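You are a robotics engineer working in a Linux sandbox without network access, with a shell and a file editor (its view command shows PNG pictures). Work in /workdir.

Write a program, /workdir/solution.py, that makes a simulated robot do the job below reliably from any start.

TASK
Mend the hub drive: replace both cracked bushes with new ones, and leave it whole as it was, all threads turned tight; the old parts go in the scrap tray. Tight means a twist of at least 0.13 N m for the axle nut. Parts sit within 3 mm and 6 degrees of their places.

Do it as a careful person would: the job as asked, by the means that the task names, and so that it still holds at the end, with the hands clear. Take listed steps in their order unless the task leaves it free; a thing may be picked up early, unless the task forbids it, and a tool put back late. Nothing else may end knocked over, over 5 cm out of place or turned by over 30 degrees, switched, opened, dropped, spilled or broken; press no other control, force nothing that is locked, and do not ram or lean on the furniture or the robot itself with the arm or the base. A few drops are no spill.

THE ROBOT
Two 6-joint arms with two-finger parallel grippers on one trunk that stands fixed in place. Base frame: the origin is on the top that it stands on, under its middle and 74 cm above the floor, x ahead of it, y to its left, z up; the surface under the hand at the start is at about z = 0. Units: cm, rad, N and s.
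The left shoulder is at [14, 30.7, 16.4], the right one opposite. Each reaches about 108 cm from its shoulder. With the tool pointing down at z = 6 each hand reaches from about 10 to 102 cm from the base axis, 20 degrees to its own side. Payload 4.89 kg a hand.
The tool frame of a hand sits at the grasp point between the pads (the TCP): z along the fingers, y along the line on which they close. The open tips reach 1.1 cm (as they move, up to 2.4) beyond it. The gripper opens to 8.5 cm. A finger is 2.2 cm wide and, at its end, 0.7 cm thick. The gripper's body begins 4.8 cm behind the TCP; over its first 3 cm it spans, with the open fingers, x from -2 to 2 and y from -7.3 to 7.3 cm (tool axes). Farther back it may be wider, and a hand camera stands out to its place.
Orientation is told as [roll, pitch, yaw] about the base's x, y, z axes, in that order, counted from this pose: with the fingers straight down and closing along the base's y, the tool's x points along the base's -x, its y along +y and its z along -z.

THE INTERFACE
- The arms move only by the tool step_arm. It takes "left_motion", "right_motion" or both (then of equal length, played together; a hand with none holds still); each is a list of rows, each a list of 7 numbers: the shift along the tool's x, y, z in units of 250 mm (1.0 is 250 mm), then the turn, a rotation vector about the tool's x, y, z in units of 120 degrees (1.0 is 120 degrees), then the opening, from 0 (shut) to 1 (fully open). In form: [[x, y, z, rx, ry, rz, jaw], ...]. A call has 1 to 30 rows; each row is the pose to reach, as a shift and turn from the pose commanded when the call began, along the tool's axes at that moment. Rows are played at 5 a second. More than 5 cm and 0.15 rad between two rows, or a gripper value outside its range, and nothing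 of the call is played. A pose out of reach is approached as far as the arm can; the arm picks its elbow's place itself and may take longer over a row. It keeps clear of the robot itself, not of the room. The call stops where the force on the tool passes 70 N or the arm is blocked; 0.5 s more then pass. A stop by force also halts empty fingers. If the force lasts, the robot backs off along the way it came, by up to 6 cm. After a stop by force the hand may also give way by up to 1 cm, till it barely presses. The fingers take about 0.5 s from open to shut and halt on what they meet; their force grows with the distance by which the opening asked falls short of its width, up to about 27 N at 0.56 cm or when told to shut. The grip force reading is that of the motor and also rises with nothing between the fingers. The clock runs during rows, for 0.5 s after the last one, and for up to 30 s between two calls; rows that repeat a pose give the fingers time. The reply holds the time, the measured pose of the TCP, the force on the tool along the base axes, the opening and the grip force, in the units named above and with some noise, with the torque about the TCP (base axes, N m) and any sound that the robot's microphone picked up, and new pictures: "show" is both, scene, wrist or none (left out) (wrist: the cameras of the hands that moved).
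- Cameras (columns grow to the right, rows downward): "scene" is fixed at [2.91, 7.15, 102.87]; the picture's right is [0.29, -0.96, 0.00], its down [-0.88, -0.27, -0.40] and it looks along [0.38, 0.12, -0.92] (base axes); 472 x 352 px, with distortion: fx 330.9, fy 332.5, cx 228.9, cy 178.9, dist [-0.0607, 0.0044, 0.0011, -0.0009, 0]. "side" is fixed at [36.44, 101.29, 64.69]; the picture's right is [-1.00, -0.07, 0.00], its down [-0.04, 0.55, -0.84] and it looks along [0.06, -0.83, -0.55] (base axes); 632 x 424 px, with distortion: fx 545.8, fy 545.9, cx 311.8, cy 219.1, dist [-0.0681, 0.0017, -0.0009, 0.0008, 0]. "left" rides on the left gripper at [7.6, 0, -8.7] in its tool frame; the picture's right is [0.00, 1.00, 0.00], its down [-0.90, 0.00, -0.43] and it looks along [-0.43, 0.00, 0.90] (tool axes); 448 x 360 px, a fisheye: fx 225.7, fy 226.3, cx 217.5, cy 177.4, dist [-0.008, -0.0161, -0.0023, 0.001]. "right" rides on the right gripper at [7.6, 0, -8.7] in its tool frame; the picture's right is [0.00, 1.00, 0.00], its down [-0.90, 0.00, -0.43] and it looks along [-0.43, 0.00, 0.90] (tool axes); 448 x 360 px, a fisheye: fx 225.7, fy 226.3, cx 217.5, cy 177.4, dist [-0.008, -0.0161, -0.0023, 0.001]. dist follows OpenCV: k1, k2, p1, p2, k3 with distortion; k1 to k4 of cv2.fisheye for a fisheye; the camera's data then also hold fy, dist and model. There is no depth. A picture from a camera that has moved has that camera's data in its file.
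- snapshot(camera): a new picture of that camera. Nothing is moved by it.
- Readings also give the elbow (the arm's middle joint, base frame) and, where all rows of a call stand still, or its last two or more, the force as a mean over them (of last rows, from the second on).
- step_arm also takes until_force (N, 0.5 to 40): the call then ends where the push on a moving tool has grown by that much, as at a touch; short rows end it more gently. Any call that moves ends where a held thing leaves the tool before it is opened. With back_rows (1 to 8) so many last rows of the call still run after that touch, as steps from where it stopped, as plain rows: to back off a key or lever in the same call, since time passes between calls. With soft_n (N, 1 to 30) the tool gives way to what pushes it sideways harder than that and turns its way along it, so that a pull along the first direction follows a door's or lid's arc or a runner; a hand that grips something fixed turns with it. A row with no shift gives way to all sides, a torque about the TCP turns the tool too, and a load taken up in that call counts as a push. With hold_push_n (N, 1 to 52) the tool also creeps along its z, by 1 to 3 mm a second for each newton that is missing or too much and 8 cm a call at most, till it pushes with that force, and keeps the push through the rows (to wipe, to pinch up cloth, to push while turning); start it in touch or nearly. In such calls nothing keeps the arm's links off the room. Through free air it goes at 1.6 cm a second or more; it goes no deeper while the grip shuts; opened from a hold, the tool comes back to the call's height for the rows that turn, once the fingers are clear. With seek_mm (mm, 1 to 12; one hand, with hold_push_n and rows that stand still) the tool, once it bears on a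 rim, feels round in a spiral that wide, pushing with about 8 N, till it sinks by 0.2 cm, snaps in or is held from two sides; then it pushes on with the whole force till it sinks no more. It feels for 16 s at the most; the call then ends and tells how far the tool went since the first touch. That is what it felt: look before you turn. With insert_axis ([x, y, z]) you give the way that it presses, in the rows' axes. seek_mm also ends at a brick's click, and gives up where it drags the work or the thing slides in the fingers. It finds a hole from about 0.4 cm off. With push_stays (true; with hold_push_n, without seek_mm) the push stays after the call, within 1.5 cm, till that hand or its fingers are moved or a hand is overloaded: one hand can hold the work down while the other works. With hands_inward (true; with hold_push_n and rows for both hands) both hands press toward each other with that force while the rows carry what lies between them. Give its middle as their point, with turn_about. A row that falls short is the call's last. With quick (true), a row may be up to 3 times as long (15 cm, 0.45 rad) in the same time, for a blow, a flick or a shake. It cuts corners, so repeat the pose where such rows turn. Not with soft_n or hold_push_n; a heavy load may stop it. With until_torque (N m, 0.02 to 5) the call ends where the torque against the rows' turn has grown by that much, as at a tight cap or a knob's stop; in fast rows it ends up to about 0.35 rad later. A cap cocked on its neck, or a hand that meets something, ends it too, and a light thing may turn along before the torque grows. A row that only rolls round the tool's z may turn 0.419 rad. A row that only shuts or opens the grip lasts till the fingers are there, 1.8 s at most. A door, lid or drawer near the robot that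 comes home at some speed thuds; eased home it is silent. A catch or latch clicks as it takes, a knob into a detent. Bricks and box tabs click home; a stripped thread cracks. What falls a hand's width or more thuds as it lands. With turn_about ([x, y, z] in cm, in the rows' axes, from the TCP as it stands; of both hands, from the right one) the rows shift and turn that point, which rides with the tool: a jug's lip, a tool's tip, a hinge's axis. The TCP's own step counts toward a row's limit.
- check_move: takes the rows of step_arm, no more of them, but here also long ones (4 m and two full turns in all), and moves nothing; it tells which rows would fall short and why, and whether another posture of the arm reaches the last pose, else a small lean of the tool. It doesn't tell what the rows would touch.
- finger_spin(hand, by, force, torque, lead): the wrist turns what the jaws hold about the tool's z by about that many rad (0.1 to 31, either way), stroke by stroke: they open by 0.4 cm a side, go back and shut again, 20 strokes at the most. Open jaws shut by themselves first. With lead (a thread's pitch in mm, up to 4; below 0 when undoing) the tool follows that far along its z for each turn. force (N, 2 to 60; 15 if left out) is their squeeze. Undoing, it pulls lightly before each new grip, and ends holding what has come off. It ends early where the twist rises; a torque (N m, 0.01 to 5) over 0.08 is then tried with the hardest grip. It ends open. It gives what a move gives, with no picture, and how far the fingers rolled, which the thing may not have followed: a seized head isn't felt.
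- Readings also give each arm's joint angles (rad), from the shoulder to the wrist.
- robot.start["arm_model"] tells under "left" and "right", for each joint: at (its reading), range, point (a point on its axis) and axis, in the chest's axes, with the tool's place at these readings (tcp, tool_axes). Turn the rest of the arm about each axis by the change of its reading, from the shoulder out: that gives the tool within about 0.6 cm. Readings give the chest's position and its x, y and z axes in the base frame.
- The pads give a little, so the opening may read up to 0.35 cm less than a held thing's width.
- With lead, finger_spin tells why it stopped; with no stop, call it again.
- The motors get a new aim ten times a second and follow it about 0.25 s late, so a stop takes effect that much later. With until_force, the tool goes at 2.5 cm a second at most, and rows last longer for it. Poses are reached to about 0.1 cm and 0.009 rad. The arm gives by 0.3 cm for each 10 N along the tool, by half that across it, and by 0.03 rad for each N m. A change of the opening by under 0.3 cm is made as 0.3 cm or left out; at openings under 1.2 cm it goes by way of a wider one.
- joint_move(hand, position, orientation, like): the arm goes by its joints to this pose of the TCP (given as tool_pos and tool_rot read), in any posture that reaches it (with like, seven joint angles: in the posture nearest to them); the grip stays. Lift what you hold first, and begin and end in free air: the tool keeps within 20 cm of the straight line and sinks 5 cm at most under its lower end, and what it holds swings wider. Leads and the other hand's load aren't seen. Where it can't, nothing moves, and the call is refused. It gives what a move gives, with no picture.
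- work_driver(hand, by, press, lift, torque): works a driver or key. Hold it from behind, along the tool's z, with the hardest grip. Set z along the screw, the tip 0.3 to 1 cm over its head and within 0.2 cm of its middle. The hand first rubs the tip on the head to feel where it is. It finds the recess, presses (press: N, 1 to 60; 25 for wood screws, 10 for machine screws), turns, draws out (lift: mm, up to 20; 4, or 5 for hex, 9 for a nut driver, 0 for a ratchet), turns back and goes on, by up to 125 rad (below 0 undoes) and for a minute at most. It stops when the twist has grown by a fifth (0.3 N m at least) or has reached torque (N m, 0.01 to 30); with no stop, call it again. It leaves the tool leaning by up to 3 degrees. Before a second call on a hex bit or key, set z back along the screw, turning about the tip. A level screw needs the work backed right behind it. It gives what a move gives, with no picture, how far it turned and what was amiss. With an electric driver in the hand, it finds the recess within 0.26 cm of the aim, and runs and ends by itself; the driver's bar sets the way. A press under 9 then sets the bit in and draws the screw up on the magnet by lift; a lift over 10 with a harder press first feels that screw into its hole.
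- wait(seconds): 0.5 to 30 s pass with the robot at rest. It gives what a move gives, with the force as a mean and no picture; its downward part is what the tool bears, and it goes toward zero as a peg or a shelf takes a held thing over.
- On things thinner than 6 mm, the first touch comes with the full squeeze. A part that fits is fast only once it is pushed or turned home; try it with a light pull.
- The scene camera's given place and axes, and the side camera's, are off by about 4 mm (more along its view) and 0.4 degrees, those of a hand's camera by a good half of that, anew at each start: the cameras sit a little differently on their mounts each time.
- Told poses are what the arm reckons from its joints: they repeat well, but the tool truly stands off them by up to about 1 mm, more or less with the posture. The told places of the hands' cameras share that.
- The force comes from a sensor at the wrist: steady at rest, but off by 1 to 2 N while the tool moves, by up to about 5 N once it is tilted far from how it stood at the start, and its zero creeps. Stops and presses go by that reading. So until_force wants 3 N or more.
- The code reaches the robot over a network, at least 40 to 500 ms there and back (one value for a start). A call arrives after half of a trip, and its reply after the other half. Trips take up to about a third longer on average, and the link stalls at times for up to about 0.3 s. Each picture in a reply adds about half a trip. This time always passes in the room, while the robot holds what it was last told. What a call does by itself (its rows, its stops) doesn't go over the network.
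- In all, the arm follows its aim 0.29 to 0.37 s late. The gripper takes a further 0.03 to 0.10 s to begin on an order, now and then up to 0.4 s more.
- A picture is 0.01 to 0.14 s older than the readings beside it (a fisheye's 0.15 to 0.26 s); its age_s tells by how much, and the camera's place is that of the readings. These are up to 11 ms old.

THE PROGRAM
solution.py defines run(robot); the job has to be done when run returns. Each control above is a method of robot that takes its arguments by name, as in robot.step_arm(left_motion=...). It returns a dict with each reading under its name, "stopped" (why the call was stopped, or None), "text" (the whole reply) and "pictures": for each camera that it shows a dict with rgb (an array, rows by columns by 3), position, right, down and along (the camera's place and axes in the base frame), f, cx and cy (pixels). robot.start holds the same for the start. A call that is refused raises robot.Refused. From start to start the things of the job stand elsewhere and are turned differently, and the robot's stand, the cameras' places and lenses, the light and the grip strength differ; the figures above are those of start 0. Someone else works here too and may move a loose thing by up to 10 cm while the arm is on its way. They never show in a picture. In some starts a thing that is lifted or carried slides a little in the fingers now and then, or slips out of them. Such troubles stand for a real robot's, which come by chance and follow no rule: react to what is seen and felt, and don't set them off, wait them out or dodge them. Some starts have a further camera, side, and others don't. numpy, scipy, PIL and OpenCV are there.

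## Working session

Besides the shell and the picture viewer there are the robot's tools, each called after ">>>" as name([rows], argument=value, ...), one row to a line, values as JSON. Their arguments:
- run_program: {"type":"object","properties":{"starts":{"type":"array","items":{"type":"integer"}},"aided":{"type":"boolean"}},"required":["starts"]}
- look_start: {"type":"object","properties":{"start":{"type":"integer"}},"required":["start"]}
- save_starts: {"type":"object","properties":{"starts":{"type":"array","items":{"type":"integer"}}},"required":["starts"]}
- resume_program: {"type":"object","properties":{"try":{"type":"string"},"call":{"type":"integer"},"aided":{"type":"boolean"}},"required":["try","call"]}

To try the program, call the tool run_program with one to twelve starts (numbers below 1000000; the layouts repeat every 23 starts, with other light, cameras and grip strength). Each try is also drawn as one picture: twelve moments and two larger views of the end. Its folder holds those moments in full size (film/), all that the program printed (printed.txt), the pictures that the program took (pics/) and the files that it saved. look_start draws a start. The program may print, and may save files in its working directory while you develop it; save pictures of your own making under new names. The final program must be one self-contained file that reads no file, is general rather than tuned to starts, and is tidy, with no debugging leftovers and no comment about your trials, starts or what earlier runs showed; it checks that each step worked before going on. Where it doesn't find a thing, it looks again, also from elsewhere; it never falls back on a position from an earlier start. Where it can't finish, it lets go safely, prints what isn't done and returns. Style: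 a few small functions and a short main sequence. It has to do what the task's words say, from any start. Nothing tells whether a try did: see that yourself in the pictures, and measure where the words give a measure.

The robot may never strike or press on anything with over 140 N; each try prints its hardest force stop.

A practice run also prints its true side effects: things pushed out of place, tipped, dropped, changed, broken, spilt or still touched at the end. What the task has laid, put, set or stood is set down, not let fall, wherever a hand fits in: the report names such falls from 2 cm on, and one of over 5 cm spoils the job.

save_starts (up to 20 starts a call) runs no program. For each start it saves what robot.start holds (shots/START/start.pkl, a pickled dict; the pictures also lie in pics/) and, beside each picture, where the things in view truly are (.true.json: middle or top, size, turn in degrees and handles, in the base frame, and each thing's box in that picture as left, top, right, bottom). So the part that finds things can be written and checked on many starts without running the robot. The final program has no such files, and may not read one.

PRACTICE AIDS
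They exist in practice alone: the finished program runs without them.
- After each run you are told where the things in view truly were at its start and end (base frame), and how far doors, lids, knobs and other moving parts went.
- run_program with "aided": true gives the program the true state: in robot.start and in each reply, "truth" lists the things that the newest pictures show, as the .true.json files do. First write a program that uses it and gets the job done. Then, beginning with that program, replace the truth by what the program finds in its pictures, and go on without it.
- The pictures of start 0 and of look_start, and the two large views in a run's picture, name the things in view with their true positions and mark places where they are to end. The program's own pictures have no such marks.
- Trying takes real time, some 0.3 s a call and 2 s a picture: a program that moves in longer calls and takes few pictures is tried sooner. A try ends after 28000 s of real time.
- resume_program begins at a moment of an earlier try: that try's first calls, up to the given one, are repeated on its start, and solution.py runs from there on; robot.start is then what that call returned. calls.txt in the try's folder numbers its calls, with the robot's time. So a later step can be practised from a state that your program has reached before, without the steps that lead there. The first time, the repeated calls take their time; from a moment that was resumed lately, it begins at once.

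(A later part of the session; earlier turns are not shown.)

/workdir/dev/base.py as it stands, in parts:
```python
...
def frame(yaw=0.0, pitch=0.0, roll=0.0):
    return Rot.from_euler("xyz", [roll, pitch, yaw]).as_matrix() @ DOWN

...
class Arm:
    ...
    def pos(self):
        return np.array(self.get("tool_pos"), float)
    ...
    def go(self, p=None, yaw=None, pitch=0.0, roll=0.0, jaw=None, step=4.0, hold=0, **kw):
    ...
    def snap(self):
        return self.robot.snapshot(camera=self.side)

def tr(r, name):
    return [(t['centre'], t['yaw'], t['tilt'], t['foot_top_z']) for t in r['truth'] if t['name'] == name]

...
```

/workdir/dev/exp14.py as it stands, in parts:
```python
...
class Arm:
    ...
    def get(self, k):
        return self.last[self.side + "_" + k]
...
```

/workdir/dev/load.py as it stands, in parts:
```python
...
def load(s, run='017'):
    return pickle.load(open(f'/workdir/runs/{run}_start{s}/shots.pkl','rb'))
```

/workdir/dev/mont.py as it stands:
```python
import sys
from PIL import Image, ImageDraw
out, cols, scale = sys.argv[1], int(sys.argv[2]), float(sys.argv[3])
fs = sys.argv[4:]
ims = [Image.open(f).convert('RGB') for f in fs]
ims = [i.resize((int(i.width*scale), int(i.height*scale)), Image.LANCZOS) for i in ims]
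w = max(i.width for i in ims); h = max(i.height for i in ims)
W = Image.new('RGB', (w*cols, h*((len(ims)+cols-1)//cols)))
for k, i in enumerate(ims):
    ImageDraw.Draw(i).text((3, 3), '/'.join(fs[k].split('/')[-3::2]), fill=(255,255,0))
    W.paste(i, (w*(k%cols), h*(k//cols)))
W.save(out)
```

View /workdir/m1.png

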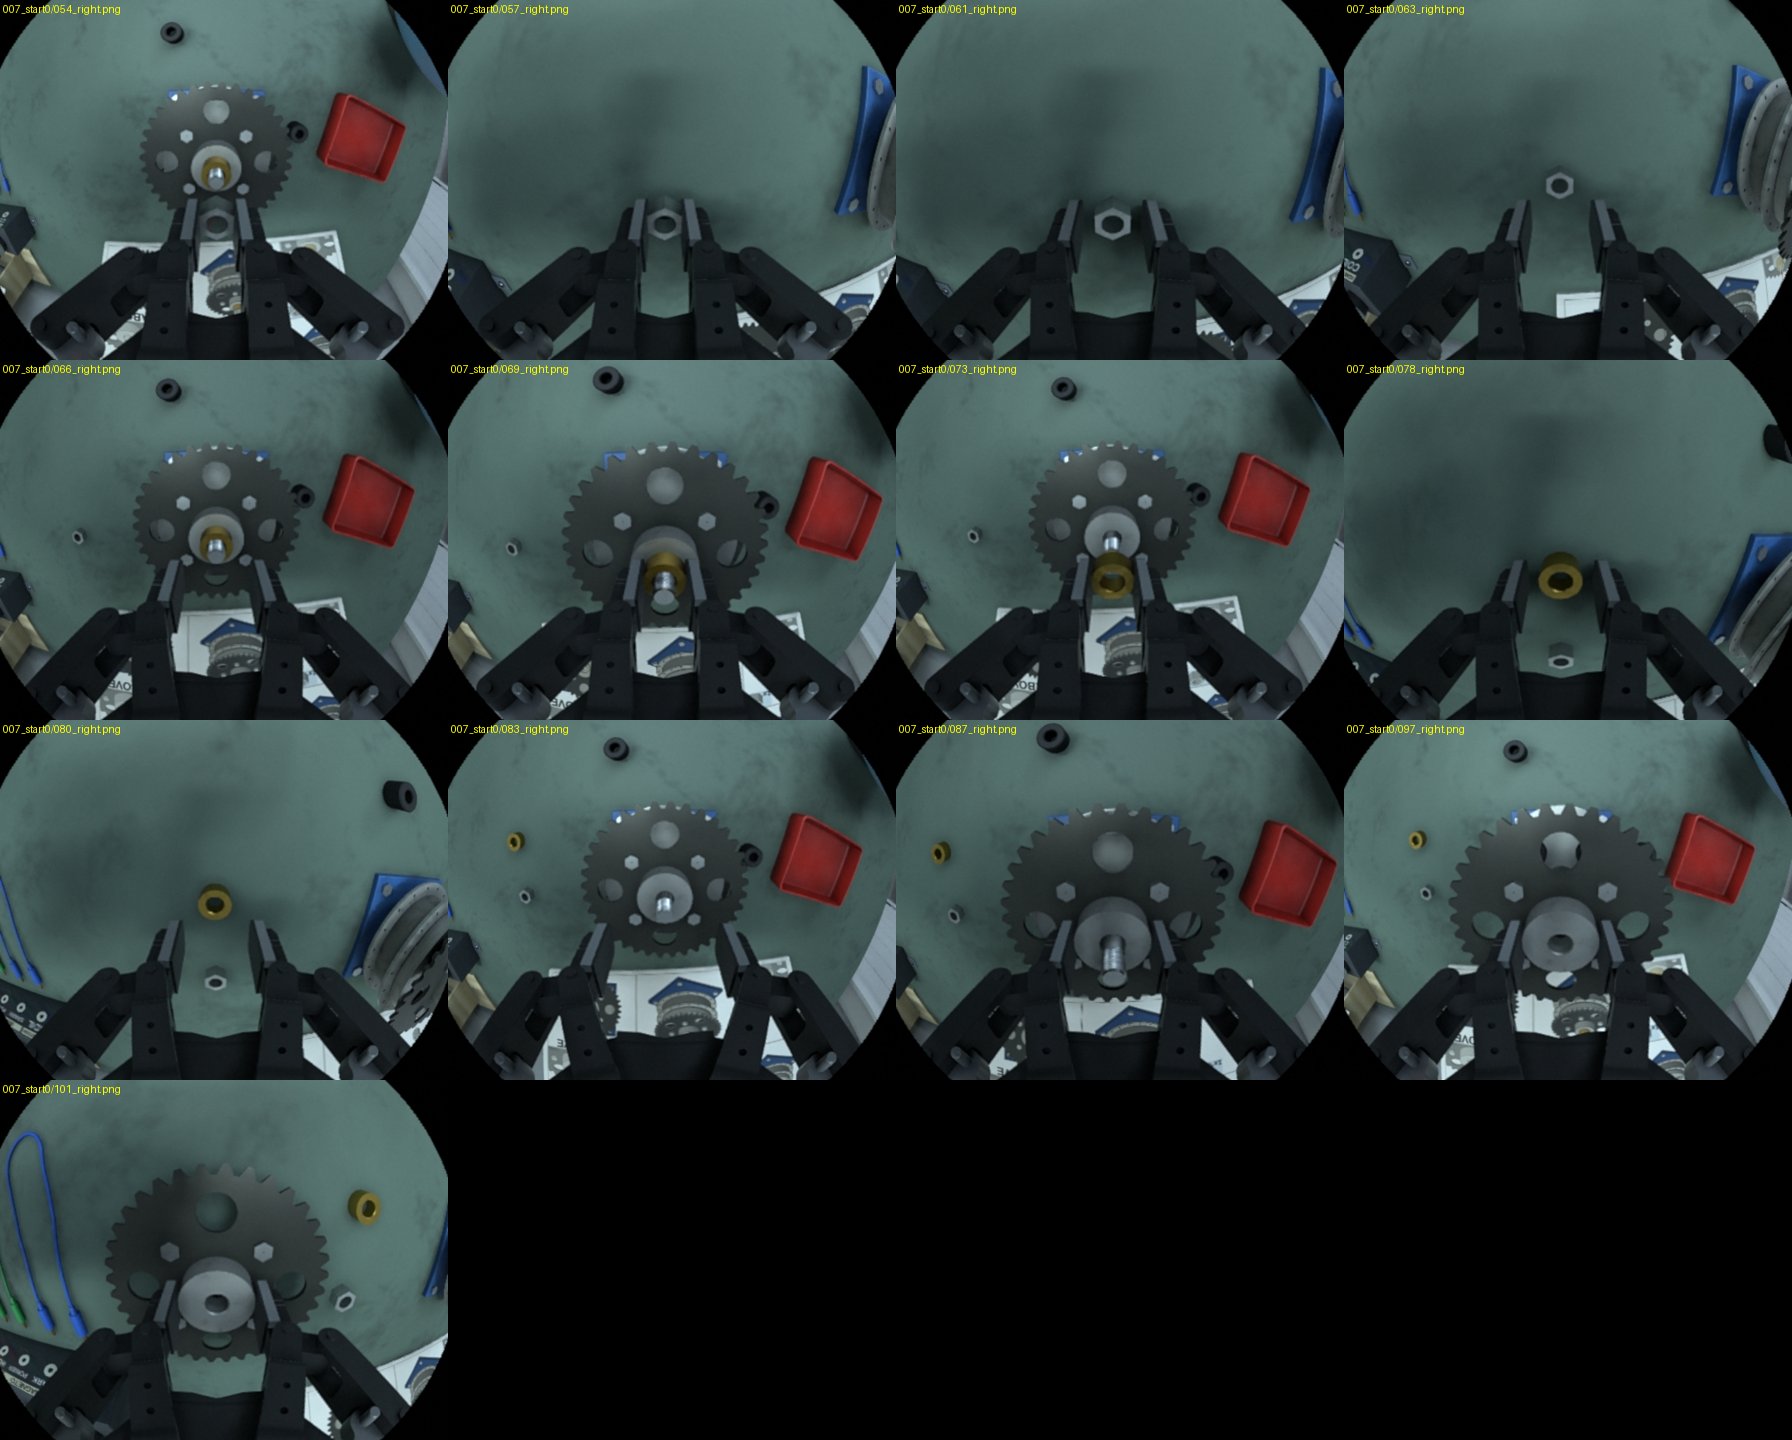

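View /workdir/m2.png

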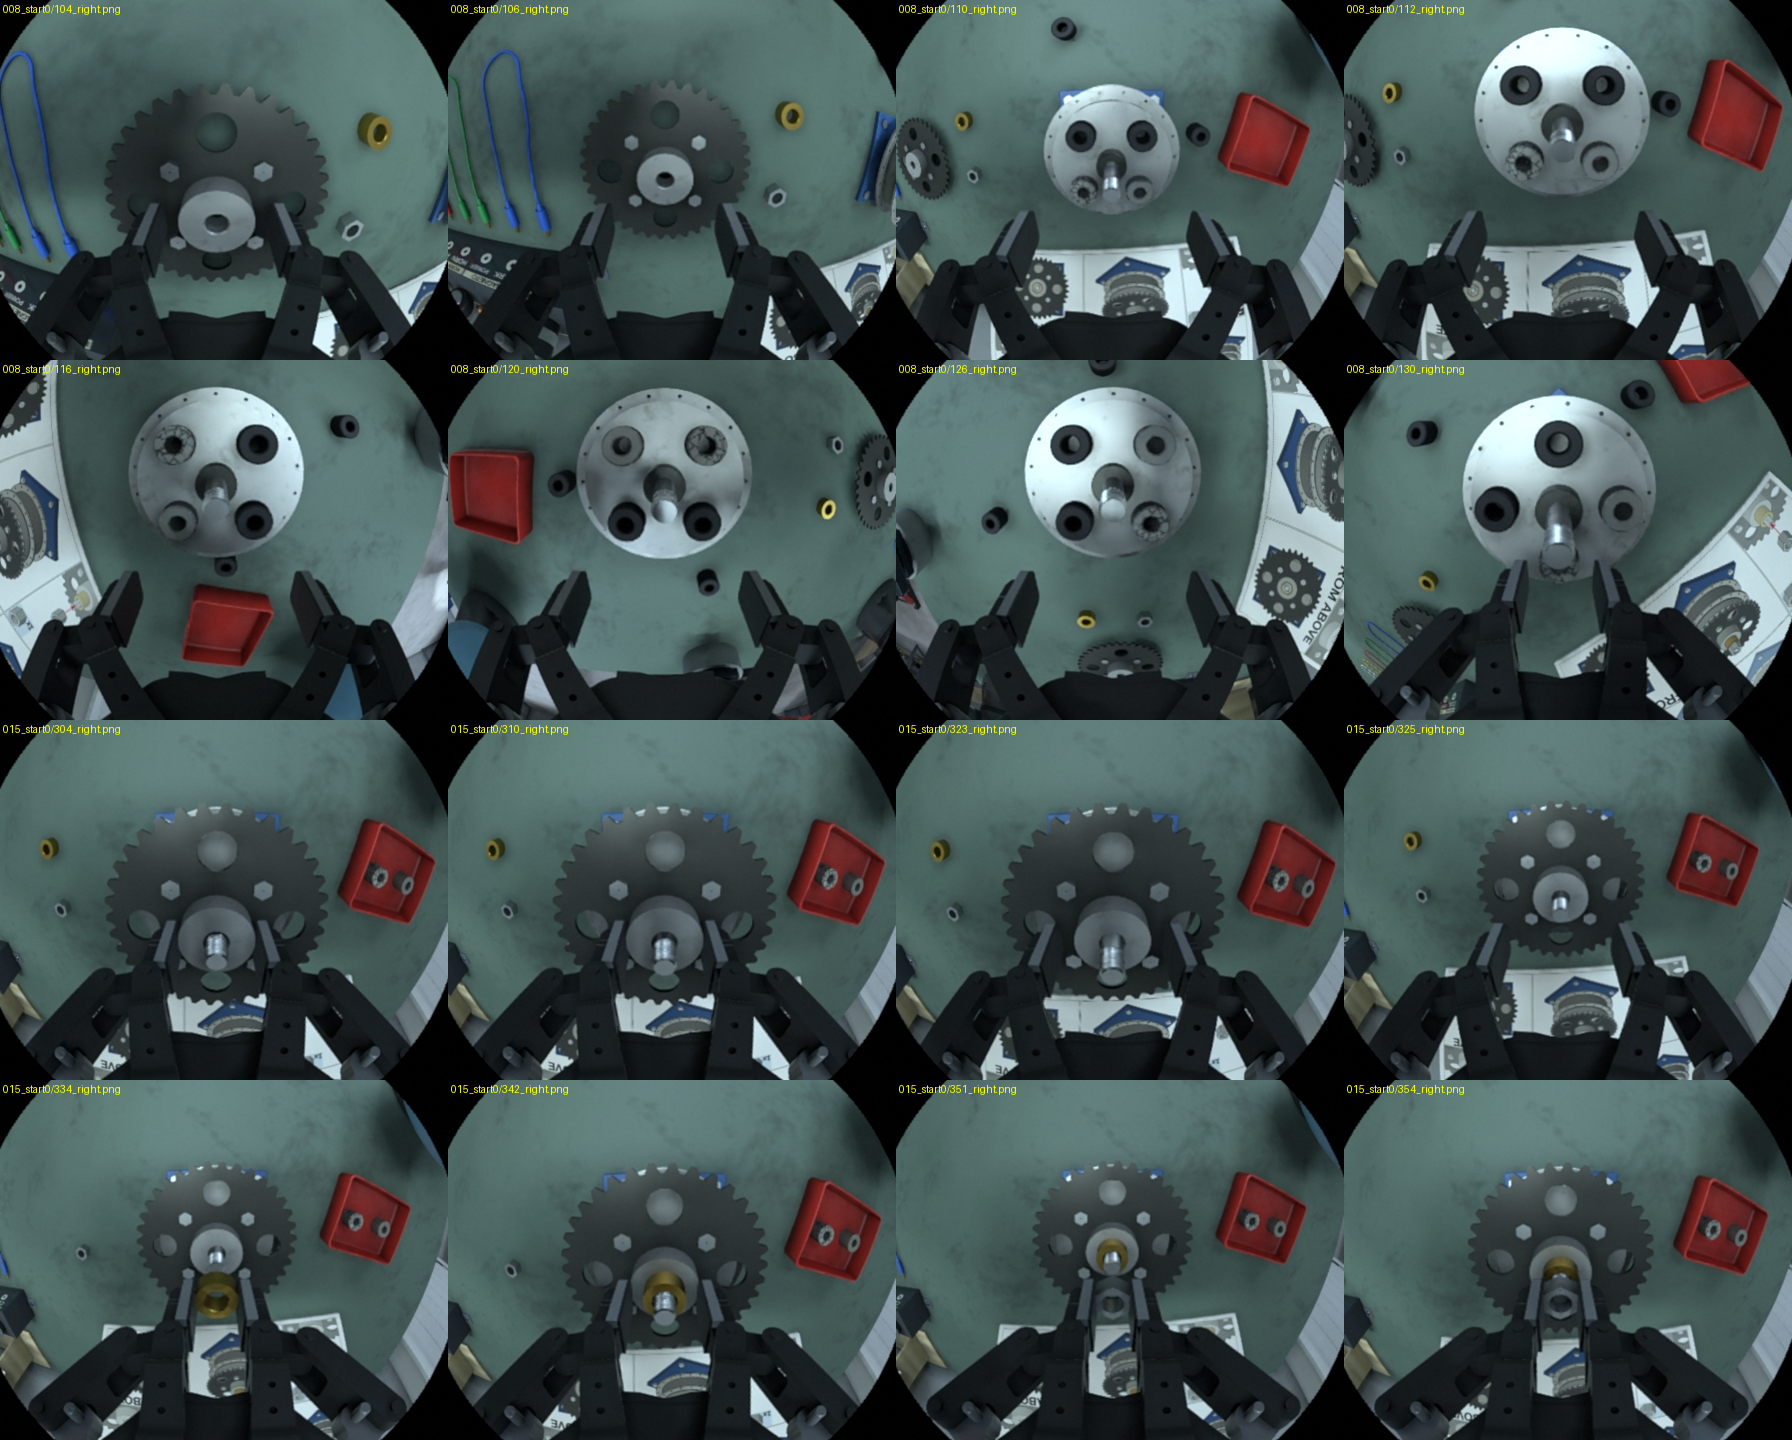

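```bash
cd /workdir && python - <<'E'
import json,glob,pickle,numpy as np
for s in range(23):
    th={}
    for f in glob.glob(f'shots/{s}/pics/*.true.json')+glob.glob(f'shots/{s}/*.true.json'):
        j=json.load(open(f))
        L=j if isinstance(j,list) else j.get('things',j)
        for t in L:
            c=t.get('centre') or t.get('top')
            th[(t['name'],tuple(c))]=t
    f=lambda n:[(k[1][0],k[1][1],t['yaw']) for k,t in th.items() if k[0]==n]
    print(s,'hub',f('chain sprocket')[0][:2],'tray',f('scrap tray'),'bush',[b[:2] for b in f('new bush')],'leaf',f('leaflet'), [ (k[0],k[1][:2]) for k in th if k[0] not in('chain sprocket','scrap tray','new bush','leaflet','scrap','axle nut','axle spacer')])
st=pickle.load(open('shots/0/start.pkl','rb'))
print(json.dumps(st['arm_model'],default=lambda o:o.tolist()))
E
```

```text
0 hub (31.5, 8.0) tray [] bush [(30.5, 18.4), (18.3, 2.8)] leaf [(58.8, 9.2, -87.0)] []
1 hub (31.5, 18.0) tray [(11.1, 13.9, -47.0)] bush [(22.4, -8.3), (36.6, 3.0)] leaf [(56.8, 9.2, -102.0)] []
2 hub (31.5, 8.0) tray [] bush [(36.7, -6.8), (18.0, 5.1)] leaf [(55.0, 5.8, -76.0)] []
3 hub (31.5, 3.0) tray [] bush [(43.7, -1.8), (33.4, -9.9), (29.0, 0.5)] leaf [(60.9, 0.7, -80.0)] []
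4 hub (31.5, 13.0) tray [(36.1, 28.7, -74.0)] bush [(26.4, -9.2), (26.2, -4.1)] leaf [(60.4, 4.3, -88.0)] []
5 hub (31.5, 3.0) tray [] bush [(21.1, -4.6), (33.8, -10.0)] leaf [(51.8, 15.4, -89.0)] []
6 hub (31.5, 8.0) tray [] bush [(22.6, -19.5), (45.3, 3.1)] leaf [(59.6, 12.5, -93.0)] [('blue plug', (39.4, -36.6))]
7 hub (31.5, 8.0) tray [] bush [(23.2, -17.3), (46.1, 12.4)] leaf [(62.2, 15.9, -89.0)] [('blue plug', (39.4, -36.6))]
8 hub (31.5, 3.0) tray [(28.5, 23.5, -71.0)] bush [(22.4, -13.1), (18.4, -21.3)] leaf [(53.9, 15.4, -90.0)] []
9 hub (31.5, 8.0) tray [] bush [(20.2, -14.3), (17.4, 4.9)] leaf [(55.9, 17.6, -89.0)] [('blue plug', (39.4, -36.6))]
10 hub (31.5, 8.0) tray [] bush [(31.6, -4.4), (15.1, 12.9)] leaf [(54.8, -2.3, -88.0)] []
11 hub (31.5, 3.0) tray [] bush [(35.7, -10.2), (37.6, 17.5), (29.0, 5.5)] leaf [(62.4, -4.4, -87.0)] [('cracked bush', (34.0, 0.5))]
12 hub (31.5, 8.0) tray [] bush [(22.3, -15.4), (23.0, -4.2)] leaf [(53.4, 7.0, -100.0)] [('blue plug', (39.4, -36.6))]
13 hub (31.5, 3.0) tray [] bush [(38.4, -11.0), (40.7, 6.0)] leaf [(55.0, -7.3, -95.0)] []
14 hub (31.5, 8.0) tray [] bush [(2.4, -7.7), (30.9, -17.3)] leaf [(58.1, 21.6, -82.0)] []
15 hub (31.5, 3.0) tray [] bush [(33.2, 14.6), (19.8, 0.4)] leaf [(58.7, 3.4, -96.0)] []
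16 hub (31.5, 8.0) tray [] bush [(20.9, -14.7), (20.6, -6.9)] leaf [(56.8, 6.5, -92.0)] []
17 hub (31.5, 3.0) tray [] bush [(20.3, -26.7), (23.2, -15.3)] leaf [(58.6, 16.7, -94.0)] []
18 hub (31.5, 13.0) tray [] bush [(20.9, -11.7), (39.2, -16.3)] leaf [(60.1, 6.7, -101.0)] []
19 hub (31.5, 8.0) tray [(20.4, 24.0, -106.0)] bush [(18.3, -18.6), (25.8, -9.2)] leaf [(55.7, 0.6, -82.0)] []
20 hub (31.5, 3.0) tray [] bush [(35.9, -18.0), (45.4, -1.9)] leaf [(62.5, 11.8, -85.0)] []
21 hub (31.5, 3.0) tray [(30.7, 22.5, -90.0)] bush [(21.4, 0.3), (32.9, -16.3)] leaf [(58.3, 13.6, -108.0)] []
22 hub (31.5, 8.0) tray [] bush [(35.7, -19.6), (42.6, 11.6)] leaf [(64.0, 20.6, -90.0)] []
{"left": {"at": [-0.61662, -0.06109, 0.00017, 1.65003, 1.58877, 1.57045, -0.6168], "range": [[-2.96706, 2.96706], [-1.65806, 1.95477], [0.0, 0.0], [0.03491, 2.86234], [-1.15192, 4.76475], [-2.96706, 2.96706], [-3.05433, 3.05433]], "point": [[6.0, 42.0, 0.0], [13.98, 30.74, 0.0], [13.98, 30.74, 0.0], [4.29, 39.93, 42.42], [36.26, 62.59, 41.72], [43.61, 52.23, 41.72], [51.77, 58.01, 31.72]], "axis": [[0.0, 0.0, -1.0], [-0.5783, 0.8158, 0.0], [0.0, 0.0, 0.0], [-0.5783, 0.8158, 0.0], [0.5783, -0.8158, 0.0], [0.8158, 0.5783, 0.0], [-0.0002, 0.0003, 1.0]], "slides": [false, false, false, false, false, false, false], "tcp": [51.77, 58.01, 17.51], "tool_axes": [[-1.0, 0.0001, -0.0002], [0.0001, 1.0, -0.0003], [0.0002, -0.0003, -1.0]]}, "right": {"at": [0.52918, 0.16458, 0.0, 1.27339, 1.43763, 1.57045, 0.52901], "range": [[-2.96706, 2.96706], [-1.65806, 1.95477], [0.0, 0.0], [0.03491, 2.86234], [-1.15192, 4.76475], [-2.96706, 2.96706], [-3.05433, 3.05433]], "point": [[6.0, -42.0, 0.0], [-0.97, -30.09, 0.0], [-0.97, -30.09, 0.0], [11.66, -37.88, 41.93], [45.2, -18.27, 47.12], [38.79, -7.3, 47.12], [47.42, -2.26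, 37.12]], "axis": [[0.0, 0.0, 1.0], [-0.5048, 0.8633, 0.0], [0.0, 0.0, 0.0], [-0.5048, 0.8633, 0.0], [0.5048, -0.8633, 0.0], [-0.8633, -0.5048, 0.0003], [-0.0004, 0.0001, -1.0]], "slides": [false, false, false, false, false, false, false], "tcp": [47.41, -2.25, 22.91], "tool_axes": [[-1.0, -0.0001, 0.0004], [-0.0001, 1.0, 0.0001], [-0.0004, 0.0001, -1.0]]}}
```

```bash
cd /workdir && ls runs/017_start1 runs/017_start1/film | head -40; python dev/mont.py m1.png 2 1.3 start0/pics/000_scene.png start0/pics/000_side.png; cat runs/017_start17/printed.txt; cat runs/017_start1/calls.txt | head -8 | cut -c1-200
```

```text
runs/017_start1:
calls.txt
film
film.png
pics
printed.txt
shots.pkl
solution.py

runs/017_start1/film:
00_0s.png
01_6s.png
02_6s.png
03_11s.png
04_19s.png
05_19s.png
06_26s.png
07_26s.png
08_31s.png
09_37s.png
10_37s.png
11_39s.png
bush short [ 20.27 -26.7    6.6 ] [ 20.3 -26.7   5. ]
bush short [ 20.27 -26.7    6.59] [ 20.3 -26.7   3.2]
held short [ 20.27 -26.7    6.58] [ 20.3 -26.7   3.2]
held short [ 20.26 -26.68  16.53] [ 20.3 -26.7  13.2]
1 1.0 s step_arm
2 2.4 s step_arm
3 2.5 s snapshot
4 3.7 s step_arm
5 6.1 s step_arm
6 6.2 s snapshot
7 8.8 s step_arm
8 8.9 s snapshot
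```

View /workdir/m1.png

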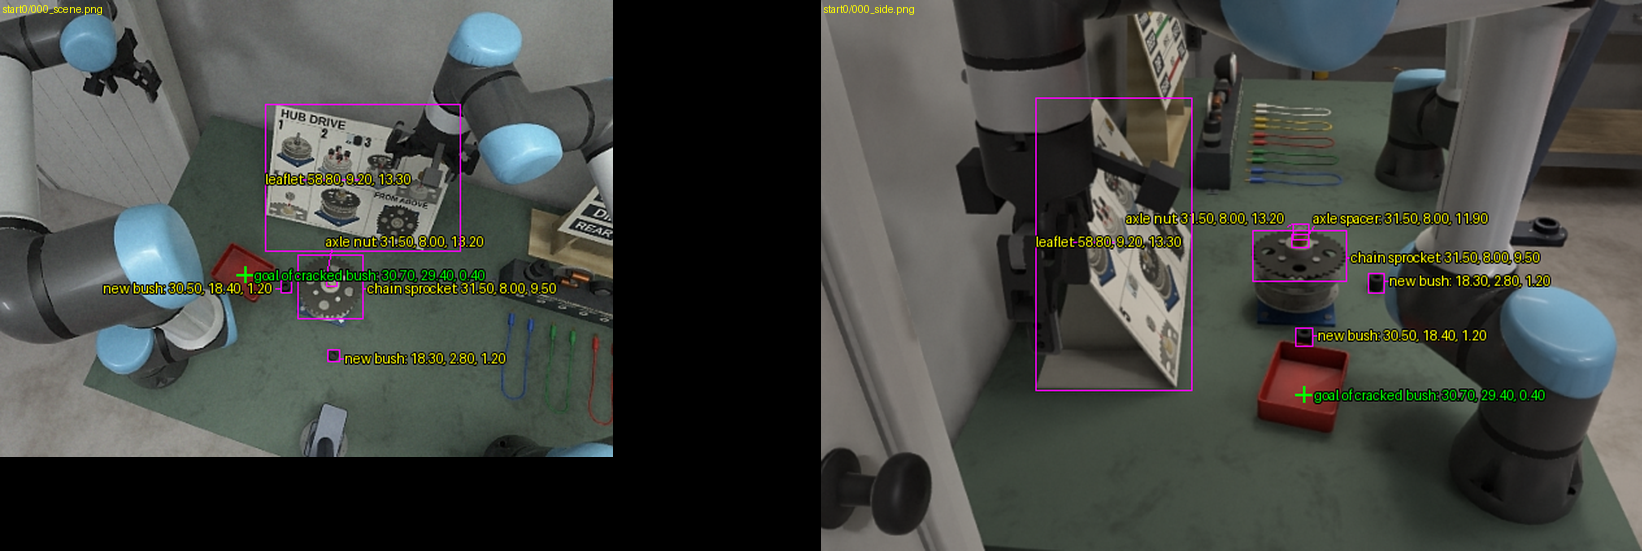

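```bash
cd /workdir && cp dev/base.py solution.py && cat >> solution.py <<'E'

def rows_to(R, poses):
    R0 = frame(*R.a)
    return [[float(v) for v in list(R0.T @ (np.array(p) - R.p) / 25) + list(Rot.from_matrix(R0.T @ frame(*a)).as_rotvec() / math.radians(120)) + [0.45]] for p, a in poses]

def run(robot):
    import time
    R = Arm(robot, 'right'); L = Arm(robot, 'left'); R.quiet = L.quiet = True
    R.go([*R.p[:2], 40]); R.go([35, -12, 36], 0)
    L.go([*L.p[:2], 48]); L.go([42, 42, 58], 0); L.go([36, 27, 60], 0, hold=1)
    print('left', L.pos(), L.get('joint angles'), L.last['stopped']); L.snap()
    R.go([35, 5, 32], 0, 0.2, hold=1); print(R.pos(), R.last['stopped'])
    s = R.snap(); robot.snapshot(camera='scene')
    R.go([30, 0, 19], 0.8)
    tg = [(t[0][:2], 4.1, 0) for t in tr(s, 'scrap tray')]
    for t in tr(s, 'new bush'):
        b = t[0][:2]
        if np.hypot(b[0] - 6, b[1] + 42) < 28 or b[0] < 10: tg += [(b, 3.2, 0), (b, 3.2, 0.3), (b, 3.2, -0.3)]
    first = True
    for xy, z, pitch in tg:
        for yaw in (-1.57, -0.8, 0, 0.8, 1.57, 2.35, 3.14):
            r = robot.check_move(right_motion=rows_to(R, [([*xy, 17], [yaw, pitch, 0]), ([*xy, z], [yaw, pitch, 0])]))
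            if first: print({k: v for k, v in r.items()}); first = False
            print(xy, yaw, pitch, r['text'][:260].replace('\n', '|'))
    xy = tg[0][0]
    R.go([*xy, 19], 0.8); R.go([*xy, 7]); print(R.pos(), R.last['stopped'])
E
```

```text
(no output)
```

>>> run_program(starts=[1,4,14,17,19], aided=true)

```text
start 1: the program ran to its end; ended at 16 s after 19 calls; force stops 0; side effects: none; picture: runs/018_start1/film.png
truly, at the start (base frame, cm): new bush middle [22.4, -8.3, 1.2], turned 107.0 degrees; new bush middle [36.6, 3.0, 1.2], turned -161.0 degrees; chain sprocket middle [31.5, 18.0, 9.5], turned -90.0 degrees; axle spacer middle [31.5, 18.0, 11.9], turned -90.0 degrees; axle nut middle [31.5, 18.0, 13.2], turned -90.0 degrees; scrap top [11.1, 13.9, 0.4], turned -47.0 degrees; leaflet middle [56.8, 9.2, 13.3], turned -102.0 degrees; scrap tray middle [11.1, 13.9, 1.8], turned -47.0 degrees
truly, at the end (base frame, cm): new bush middle [22.4, -8.3, 1.2], turned 107.0 degrees; new bush middle [36.6, 3.0, 1.2], turned -161.0 degrees; new bush middle [29.0, 15.5, 7.9], turned -90.0 degrees; chain sprocket middle [31.5, 18.0, 9.5], turned -90.0 degrees; axle spacer middle [31.5, 18.0, 11.9], turned -90.0 degrees; axle nut middle [31.5, 18.0, 13.2], turned -90.0 degrees; scrap top [11.1, 13.9, 0.4], turned -47.0 degrees; scrap tray middle [11.1, 13.9, 1.8], turned -47.0 degrees
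.4], 'yaw': 107.0, 'tilt': 0, 'foot_top_z': [0.0, 2.4]}, {'name': 'new bush', 'centre': [36.6, 3.0, 1.2], 'size': [2.5, 2.5, 2.4], 'yaw': -161.0, 'tilt': 0, 'foot_top_z': [0.0, 2.4]}, {'name': 'chain sprocket', 'centre': [31.5, 18.0, 9.5], 'size': [14.2, 14.2, 3.6], 'yaw': -90.0, 'tilt': 0, 'foot_top_z': [7.7, 11.3]}, {'name': 'axle spacer', 'centre': [31.5, 18.0, 11.9], 'size': [2.4, 2.4, 1.3], 'yaw': -90.0, 'tilt': 0, 'foot_top_z': [11.3, 12.6]}, {'name': 'axle nut', 'centre': [31.5, 18.0, 13.2], 'size': [1.9, 2.2, 1.3], 'yaw': -90.0, 'tilt': 0, 'foot_top_z': [12.5, 13.8]}, {'name': 'scrap', 'top': [11.1, 13.9, 0.4], 'size': [12.4, 9.4], 'yaw': -47.0}, {'name': 'scrap tray', 'centre': [11.1, 13.9, 1.8], 'size': [13.0, 10.0, 3.5], 'yaw': -47.0, 'tilt': 0, 'foot_top_z': [0.0, 3.5]}, {'name': 'leaflet', 'centre': [56.8, 9.2, 13.3], 'size': [42.0, 19.3, 26.5], 'yaw': -102.0, 'tilt': 0, 'foot_top_z': [0.0, 26.5]}, {'name': 'blue plug', 'centre': [39.4, -26.6, 0.7], 'size': [1.3, 1.3, 4.7], 'yaw': -90.0, 'tilt': 90, 'foot_top_z': [0.0, 1.3]}, {'name': 'blue lead', 'centre': [28.6, -29.0, 0.3], 'corners': [[21.6, -27.3, 0.2], [21.9, -31.0, 0.2], [37.3, -31.4, 0.6], [37.3, -26.6, 0.6]], 'top_z': 0.7}, {'name': 'blue plug', 'centre': [39.4, -31.4, 0.7], 'size': [1.3, 1.3, 4.7], 'yaw': -90.0, 'tilt': 90, 'foot_top_z': [0.0, 1.3]}, {'name': 'green plug', 'centre': [39.5, -37.0, 0.6], 'size': [1.3, 1.3, 4.7], 'yaw': -90.0, 'tilt': 90, 'foot_top_z': [-0.1, 1.4]}], 'pictures': {}}
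[11.1, 13.9] -1.57 0 right hand would fall short: row 2 (row 2: the arm would meet the other arm; short by 10.8 cm and 0.0 rad; no clear posture reaches the last pose from here; it does with the tool turned by [0.0, 0.262, 0.0] rad about the base axes)
[11.1, 13.9] -0.8 0 right hand would fall short: row 2 (row 2: the arm would meet the other arm; short by 12.9 cm and 0.0 rad; no clear posture reaches the last pose from here; it does with the tool turned by [0.192, 0.175, 0.0] rad about the base axes)
[11.1, 13.9] 0 0 right hand would fall short: row 2 (row 2: the arm would meet the other arm; short by 8.2 cm and 0.0 rad; another posture of the arm reaches the last pose)
[11.1, 13.9] 0.8 0 every row is in reach
[11.1, 13.9] 1.57 0 every row is in reach
[11.1, 13.9] 2.35 0 every row is in reach
[11.1, 13.9] 3.14 0 right hand would fall short: row 2 (row 2: the arm would meet the other arm; short by 8.2 cm and 0.0 rad; another posture of the arm reaches the last pose)
[11.09 13.93  7.06] None

start 4: the program ran to its end; ended at 16 s after 19 calls; force stops 0; side effects: none; picture: runs/018_start4/film.png
truly, at the start (base frame, cm): new bush middle [26.4, -9.2, 1.2], turned 168.0 degrees; new bush middle [26.2, -4.1, 1.2], turned 72.0 degrees; chain sprocket middle [31.5, 13.0, 9.5], turned -90.0 degrees; axle spacer middle [31.5, 13.0, 11.9], turned -90.0 degrees; axle nut middle [31.5, 13.0, 13.2], turned -90.0 degrees; scrap top [36.1, 28.7, 0.4], turned -74.0 degrees; leaflet middle [60.4, 4.3, 13.3], turned -88.0 degrees; scrap tray middle [36.1, 28.7, 1.8], turned -74.0 degrees
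truly, at the end (base frame, cm): new bush middle [26.4, -9.2, 1.2], turned 168.0 degrees; new bush middle [26.2, -4.1, 1.2], turned 72.0 degrees; chain sprocket middle [31.5, 13.0, 9.5], turned -90.0 degrees; axle spacer middle [31.5, 13.0, 11.9], turned -90.0 degrees; axle nut middle [31.5, 13.0, 13.2], turned -90.0 degrees; scrap top [36.1, 28.7, 0.4], turned -74.0 degrees; scrap tray middle [36.1, 28.7, 1.8], turned -74.0 degrees; leaflet middle [60.4, 4.3, 13.3], turned -88.0 degrees
left [35.96 27.02 59.98] [0.052, -0.202, 0.0, 1.042, 0.841, 1.571, 0.052] None
[34.96  5.01 31.92] None
{'stopped': None, 'text': 'every row is in reach', 'every row is in reach': '', 'truth': [{'name': 'new bush', 'centre': [26.4, -9.2, 1.2], 'size': [2.5, 2.5, 2.4], 'yaw': 168.0, 'tilt': 0, 'foot_top_z': [0.0, 2.4]}, {'name': 'new bush', 'centre': [26.2, -4.1, 1.2], 'size': [2.5, 2.5, 2.4], 'yaw': 72.0, 'tilt': 0, 'foot_top_z': [0.0, 2.4]}, {'name': 'chain sprocket', 'centre': [31.5, 13.0, 9.5], 'size': [14.2, 14.2, 3.6], 'yaw': -90.0, 'tilt': 0, 'foot_top_z': [7.7, 11.3]}, {'name': 'axle spacer', 'centre': [31.5, 13.0, 11.9], 'size': [2.4, 2.4, 1.3], 'yaw': -90.0, 'tilt': 0, 'foot_top_z': [11.3, 12.6]}, {'name': 'axle nut', 'centre': [31.5, 13.0, 13.2], 'size': [1.9, 2.2, 1.3], 'yaw': -90.0, 'tilt': 0, 'foot_top_z': [12.5, 13.8]}, {'name': 'scrap', 'top': [36.1, 28.7, 0.4], 'size': [12.4, 9.4], 'yaw': -74.0}, {'name': 'leaflet', 'centre': [60.4, 4.3, 13.3], 'size': [42.0, 19.3, 26.5], 'yaw': -88.0, 'tilt': 0, 'foot_top_z': [0.0, 26.5]}, {'name': 'scrap tray', 'centre': [36.1, 28.7, 1.8], 'size': [13.0, 10.0, 3.5], 'yaw': -74.0, 'tilt': 0, 'foot_top_z': [0.0, 3.5]}, {'name': 'blue plug', 'centre': [39.4, -31.6, 0.7], 'size': [1.3, 1.3, 4.7], 'yaw': -90.0, 'tilt': 90, 'foot_top_z': [0.0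, 1.3]}, {'name': 'blue lead', 'centre': [28.6, -34.0, 0.3], 'corners': [[21.6, -32.3, 0.2], [21.9, -36.0, 0.2], [37.3, -36.4, 0.6], [37.3, -31.6, 0.6]], 'top_z': 0.7}, {'name': 'blue plug', 'centre': [39.4, -36.4, 0.7], 'size': [1.3, 1.3, 4.7], 'yaw': -90.0, 'tilt': 90, 'foot_top_z': [0.0, 1.3]}], 'pictures': {}}
[36.1, 28.7] -1.57 0 every row is in reach
[36.1, 28.7] -0.8 0 every row is in reach
[36.1, 28.7] 0 0 every row is in reach
[36.1, 28.7] 0.8 0 every row is in reach
[36.1, 28.7] 1.57 0 every row is in reach
[36.1, 28.7] 2.35 0 every row is in reach
[36.1, 28.7] 3.14 0 every row is in reach
[36.09 28.7   6.92] None

start 14: the program ran to its end; ended at 33 s after 40 calls; force stops 0; side effects: none; picture: runs/018_start14/film.png
truly, at the start (base frame, cm): new bush middle [2.4, -7.7, 1.2], turned 20.0 degrees; new bush middle [30.9, -17.3, 1.2], turned 154.0 degrees; chain sprocket middle [31.5, 8.0, 9.5], turned -90.0 degrees; axle spacer middle [31.5, 8.0, 11.9], turned -90.0 degrees; axle nut middle [31.5, 8.0, 13.2], turned -90.0 degrees; scrap top [27.8, 29.8, 0.4], turned -60.0 degrees; leaflet middle [58.1, 21.6, 13.3], turned -82.0 degrees
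truly, at the end (base frame, cm): new bush middle [2.4, -7.7, 1.2], turned 20.0 degrees; new bush middle [30.9, -17.3, 1.2], turned 154.0 degrees; chain sprocket middle [31.5, 8.0, 9.5], turned -90.0 degrees; axle spacer middle [31.5, 8.0, 11.9], turned -90.0 degrees; axle nut middle [31.5, 8.0, 13.2], turned -90.0 degrees; scrap top [27.8, 29.8, 0.4], turned -60.0 degrees; scrap tray middle [27.8, 29.8, 1.8], turned -60.0 degrees; leaflet middle [58.1, 21.6, 13.3], turned -82.0 degrees
4, -7.7] 3.14 0 right hand would fall short: row 2 (row 2: the arm would meet the robot's body; short by 7.5 cm and 0.0 rad; no clear posture reaches the last pose from here)
[2.4, -7.7] -1.57 0.3 every row is in reach
[2.4, -7.7] -0.8 0.3 every row is in reach
[2.4, -7.7] 0 0.3 right hand would fall short: row 2 (row 2: the arm would meet the robot's body; short by 7.3 cm and 0.0 rad; no clear posture reaches the last pose from here)
[2.4, -7.7] 0.8 0.3 right hand would fall short: row 1, 2 (row 1: the arm would meet the robot's body; short by 0.9 cm and 0.017 rad; no clear posture reaches the last pose from here)
[2.4, -7.7] 1.57 0.3 right hand would fall short: row 2 (row 2: the arm would meet the robot's body; short by 5.2 cm and 0.0 rad; no clear posture reaches the last pose from here; it does with the tool turned by [0.0, 0.244, -0.07] rad about the base axes)
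[2.4, -7.7] 2.35 0.3 right hand would fall short: row 1, 2 (row 1: the arm would meet the robot's body; short by 1.0 cm and 0.052 rad; no clear posture reaches the last pose from here; it does with the tool turned by [0.175, -0.175, 0.07] rad about the base axes)
[2.4, -7.7] 3.14 0.3 right hand would fall short: row 2 (row 2: the arm would meet the robot's body; short by 11.5 cm and 0.0 rad; no clear posture reaches the last pose from here)
[2.4, -7.7] -1.57 -0.3 right hand would fall short: row 2 (row 2: the arm would meet the robot's body; short by 2.4 cm and 0.0 rad; no clear posture reaches the last pose from here; it does with the tool turned by [0.0, 0.244, -0.07] rad about the base axes)
[2.4, -7.7] -0.8 -0.3 right hand would fall short: row 1, 2 (row 1: the arm would meet the robot's body; short by 6.6 cm and 0.384 rad; no clear posture reaches the last pose from here; it does with the tool turned by [0.262, 0.0, 0.052] rad about the base axes)
[2.4, -7.7] 0 -0.3 right hand would fall short: row 2 (row 2: the arm would meet the robot's body; short by 11.5 cm and 0.0 rad; no clear posture reaches the last pose from here)
[2.4, -7.7] 0.8 -0.3 right hand would fall short: row 2 (row 2: the arm would meet the robot's body; short by 6.6 cm and 0.0 rad; no clear posture reaches the last pose from here)
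[2.4, -7.7] 1.57 -0.3 every row is in reach
[2.4, -7.7] 2.35 -0.3 every row is in reach
[2.4, -7.7] 3.14 -0.3 right hand would fall short: row 2 (row 2: the arm would meet the robot's body; short by 7.3 cm and 0.0 rad; no clear posture reaches the last pose from here)
[27.8  29.79  7.06] None

start 17: the program ran to its end; ended at 18 s after 40 calls; force stops 0; side effects: none; picture: runs/018_start17/film.png
truly, at the start (base frame, cm): new bush middle [20.3, -26.7, 1.2], turned -86.0 degrees; new bush middle [23.2, -15.3, 1.2], turned -29.0 degrees; chain sprocket middle [31.5, 3.0, 9.5], turned -90.0 degrees; axle spacer middle [31.5, 3.0, 11.9], turned -90.0 degrees; axle nut middle [31.5, 3.0, 13.2], turned -90.0 degrees; scrap top [16.1, -4.1, 0.4], turned 101.0 degrees; leaflet middle [58.6, 16.7, 13.3], turned -94.0 degrees
truly, at the end (base frame, cm): new bush middle [20.3, -26.7, 1.2], turned -86.0 degrees; new bush middle [23.2, -15.3, 1.2], turned -29.0 degrees; chain sprocket middle [31.5, 3.0, 9.5], turned -90.0 degrees; axle spacer middle [31.5, 3.0, 11.9], turned -90.0 degrees; axle nut middle [31.5, 3.0, 13.2], turned -90.0 degrees; scrap top [16.1, -4.1, 0.4], turned 101.0 degrees; scrap tray middle [16.1, -4.1, 1.8], turned 101.0 degrees; blue lead middle [28.6, -44.0, 0.3]; blue plug middle [39.4, -41.6, 0.7], turned -90.0 degrees
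rt: row 1, 2 (row 1: the arm would meet the robot's body; short by 3.6 cm and 0.314 rad; no clear posture reaches the last pose from here; it does with the tool turned by [0.0, 0.506, 0.157] rad about the base axes)
[20.3, -26.7] -0.8 0.3 right hand would fall short: row 1, 2 (row 1: the arm would meet the robot's body; short by 1.1 cm and 0.07 rad; no clear posture reaches the last pose from here; it does with the tool turned by [-0.175, 0.175, 0.07] rad about the base axes)
[20.3, -26.7] 0 0.3 every row is in reach
[20.3, -26.7] 0.8 0.3 every row is in reach
[20.3, -26.7] 1.57 0.3 every row is in reach
[20.3, -26.7] 2.35 0.3 right hand would fall short: row 2 (row 2: the arm would meet the robot's body; short by 4.2 cm and 0.0 rad; no clear posture reaches the last pose from here; it does with the tool turned by [0.0, -0.262, 0.052] rad about the base axes)
[20.3, -26.7] 3.14 0.3 right hand would fall short: row 2 (row 2: the arm would meet the robot's body; short by 8.8 cm and 0.0 rad; another posture of the arm reaches the last pose)
[20.3, -26.7] -1.57 -0.3 every row is in reach
[20.3, -26.7] -0.8 -0.3 right hand would fall short: row 2 (row 2: the arm would meet the robot's body; short by 4.2 cm and 0.0 rad; no clear posture reaches the last pose from here; it does with the tool turned by [-0.175, 0.175, -0.07] rad about the base axes)
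[20.3, -26.7] 0 -0.3 right hand would fall short: row 2 (row 2: the arm would meet the robot's body; short by 13.7 cm and 0.0 rad; no clear posture reaches the last pose from here; it does with the tool turned by [-0.175, -0.192, -0.052] rad about the base axes)
[20.3, -26.7] 0.8 -0.3 right hand would fall short: row 1, 2 (row 1: the arm would meet the robot's body; short by 2.0 cm and 0.017 rad; no clear posture reaches the last pose from here; it does with the tool turned by [-0.262, 0.0, -0.052] rad about the base axes)
[20.3, -26.7] 1.57 -0.3 right hand would fall short: row 1, 2 (row 1: the arm would meet the robot's body; short by 3.4 cm and 0.105 rad; no clear posture reaches the last pose from here; it does with the tool turned by [-0.367, -0.349, -0.105] rad about the base axes)
[20.3, -26.7] 2.35 -0.3 right hand would fall short: row 1, 2 (row 1: the arm would meet the robot's body; short by 1.6 cm and 0.087 rad; no clear posture reaches the last pose from here; it does with the tool turned by [-0.262, 0.0, 0.052] rad about the base axes)
[20.3, -26.7] 3.14 -0.3 every row is in reach
[16.09 -4.13  6.99] None

start 19: the program ran to its end; ended at 20 s after 40 calls; force stops 0; side effects: none; picture: runs/018_start19/film.png
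truly, at the start (base frame, cm): new bush middle [18.3, -18.6, 1.2], turned -35.0 degrees; new bush middle [25.8, -9.2, 1.2], turned -3.0 degrees; chain sprocket middle [31.5, 8.0, 9.5], turned -90.0 degrees; axle spacer middle [31.5, 8.0, 11.9], turned -90.0 degrees; axle nut middle [31.5, 8.0, 13.2], turned -90.0 degrees; scrap top [20.4, 24.0, 0.4], turned -106.0 degrees; leaflet middle [55.7, 0.6, 13.3], turned -82.0 degrees; scrap tray middle [20.4, 24.0, 1.8], turned -106.0 degrees
truly, at the end (base frame, cm): new bush middle [18.3, -18.6, 1.2], turned -35.0 degrees; new bush middle [25.8, -9.2, 1.2], turned -3.0 degrees; new bush middle [29.0, 10.5, 7.9], turned -90.0 degrees; chain sprocket middle [31.5, 8.0, 9.5], turned -90.0 degrees; axle spacer middle [31.5, 8.0, 11.9], turned -90.0 degrees; axle nut middle [31.5, 8.0, 13.2], turned -90.0 degrees; cracked bush middle [34.0, 10.5, 7.9], turned -90.0 degrees; scrap top [20.4, 24.0, 0.4], turned -106.0 degrees; scrap tray middle [20.4, 24.0, 1.8], turned -106.0 degrees; leaflet middle [55.7, 0.6, 13.3], turned -82.0 degrees
short by 5.5 cm and 0.0 rad; no clear posture reaches the last pose from here; it does with the tool turned by [-0.175, 0.192, 0.0] rad about the base axes)
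[20.4, 24.0] 0 0 right hand would fall short: row 2 (row 2: the arm would meet the other arm; short by 10.5 cm and 0.0 rad; no clear posture reaches the last pose from here; it does with the tool turned by [0.0, 0.262, 0.0] rad about the base axes)
[20.4, 24.0] 0.8 0 every row is in reach
[20.4, 24.0] 1.57 0 right hand would fall short: row 2 (row 2: the arm would meet the other arm; short by 9.7 cm and 0.0 rad; another posture of the arm reaches the last pose)
[20.4, 24.0] 2.35 0 every row is in reach
[20.4, 24.0] 3.14 0 every row is in reach
[18.3, -18.6] -1.57 0 every row is in reach
[18.3, -18.6] -0.8 0 every row is in reach
[18.3, -18.6] 0 0 every row is in reach
[18.3, -18.6] 0.8 0 every row is in reach
[18.3, -18.6] 1.57 0 every row is in reach
[18.3, -18.6] 2.35 0 every row is in reach
[18.3, -18.6] 3.14 0 every row is in reach
[18.3, -18.6] -1.57 0.3 right hand would fall short: row 2 (row 2: the arm would meet the robot's body; short by 5.5 cm and 0.0 rad; another posture of the arm reaches the last pose)
[18.3, -18.6] -0.8 0.3 every row is in reach
[18.3, -18.6] 0 0.3 every row is in reach
[18.3, -18.6] 0.8 0.3 every row is in reach
[18.3, -18.6] 1.57 0.3 every row is in reach
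[18.3, -18.6] 2.35 0.3 every row is in reach
[18.3, -18.6] 3.14 0.3 right hand would fall short: row 2 (row 2: the arm would meet the robot's body; short by 3.7 cm and 0.0 rad; no clear posture reaches the last pose from here; it does with the tool turned by [0.244, 0.0, 0.07] rad about the base axes)
[18.3, -18.6] -1.57 -0.3 every row is in reach
[18.3, -18.6] -0.8 -0.3 every row is in reach
[18.3, -18.6] 0 -0.3 right hand would fall short: row 2 (row 2: the arm would meet the robot's body; short by 3.7 cm and 0.0 rad; no clear posture reaches the last pose from here; it does with the tool turned by [-0.244, 0.0, -0.07] rad about the base axes)
[18.3, -18.6] 0.8 -0.3 right hand would fall short: row 2 (row 2: the arm would meet the robot's body; short by 7.8 cm and 0.0 rad; another posture of the arm reaches the last pose)
[18.3, -18.6] 1.57 -0.3 right hand would fall short: row 2 (row 2: the arm would meet the robot's body; short by 5.5 cm and 0.0 rad; another posture of the arm reaches the last pose)
[18.3, -18.6] 2.35 -0.3 every row is in reach
[18.3, -18.6] 3.14 -0.3 every row is in reach
[20.38 24.01  7.  ] None
```

```bash
cd /workdir && grep -h "every row is in reach$" runs/018_start14/printed.txt runs/018_start17/printed.txt | cut -c1-40 | tr '\n' ';'; python dev/mont.py m1.png 3 1.3 runs/018_start14/pics/*png runs/018_start1/pics/*png
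```

```text
[27.8, 29.8] -1.57 0 every row is in rea;[27.8, 29.8] -0.8 0 every row is in reac;[27.8, 29.8] 0 0 every row is in reach;[27.8, 29.8] 0.8 0 every row is in reach;[27.8, 29.8] 1.57 0 every row is in reac;[27.8, 29.8] 2.35 0 every row is in reac;[27.8, 29.8] 3.14 0 every row is in reac;[2.4, -7.7] 1.57 0 every row is in reach;[2.4, -7.7] 2.35 0 every row is in reach;[2.4, -7.7] -1.57 0.3 every row is in re;[2.4, -7.7] -0.8 0.3 every row is in rea;[2.4, -7.7] 1.57 -0.3 every row is in re;[2.4, -7.7] 2.35 -0.3 every row is in re;[16.1, -4.1] -1.57 0 every row is in rea;[16.1, -4.1] -0.8 0 every row is in reac;[16.1, -4.1] 0 0 every row is in reach;[16.1, -4.1] 0.8 0 every row is in reach;[16.1, -4.1] 1.57 0 every row is in reac;[16.1, -4.1] 2.35 0 every row is in reac;[16.1, -4.1] 3.14 0 every row is in reac;[20.3, -26.7] 0 0.3 every row is in reac;[20.3, -26.7] 0.8 0.3 every row is in re;[20.3, -26.7] 1.57 0.3 every row is in r;[20.3, -26.7] -1.57 -0.3 every row is in;[20.3, -26.7] 3.14 -0.3 every row is in ;
```

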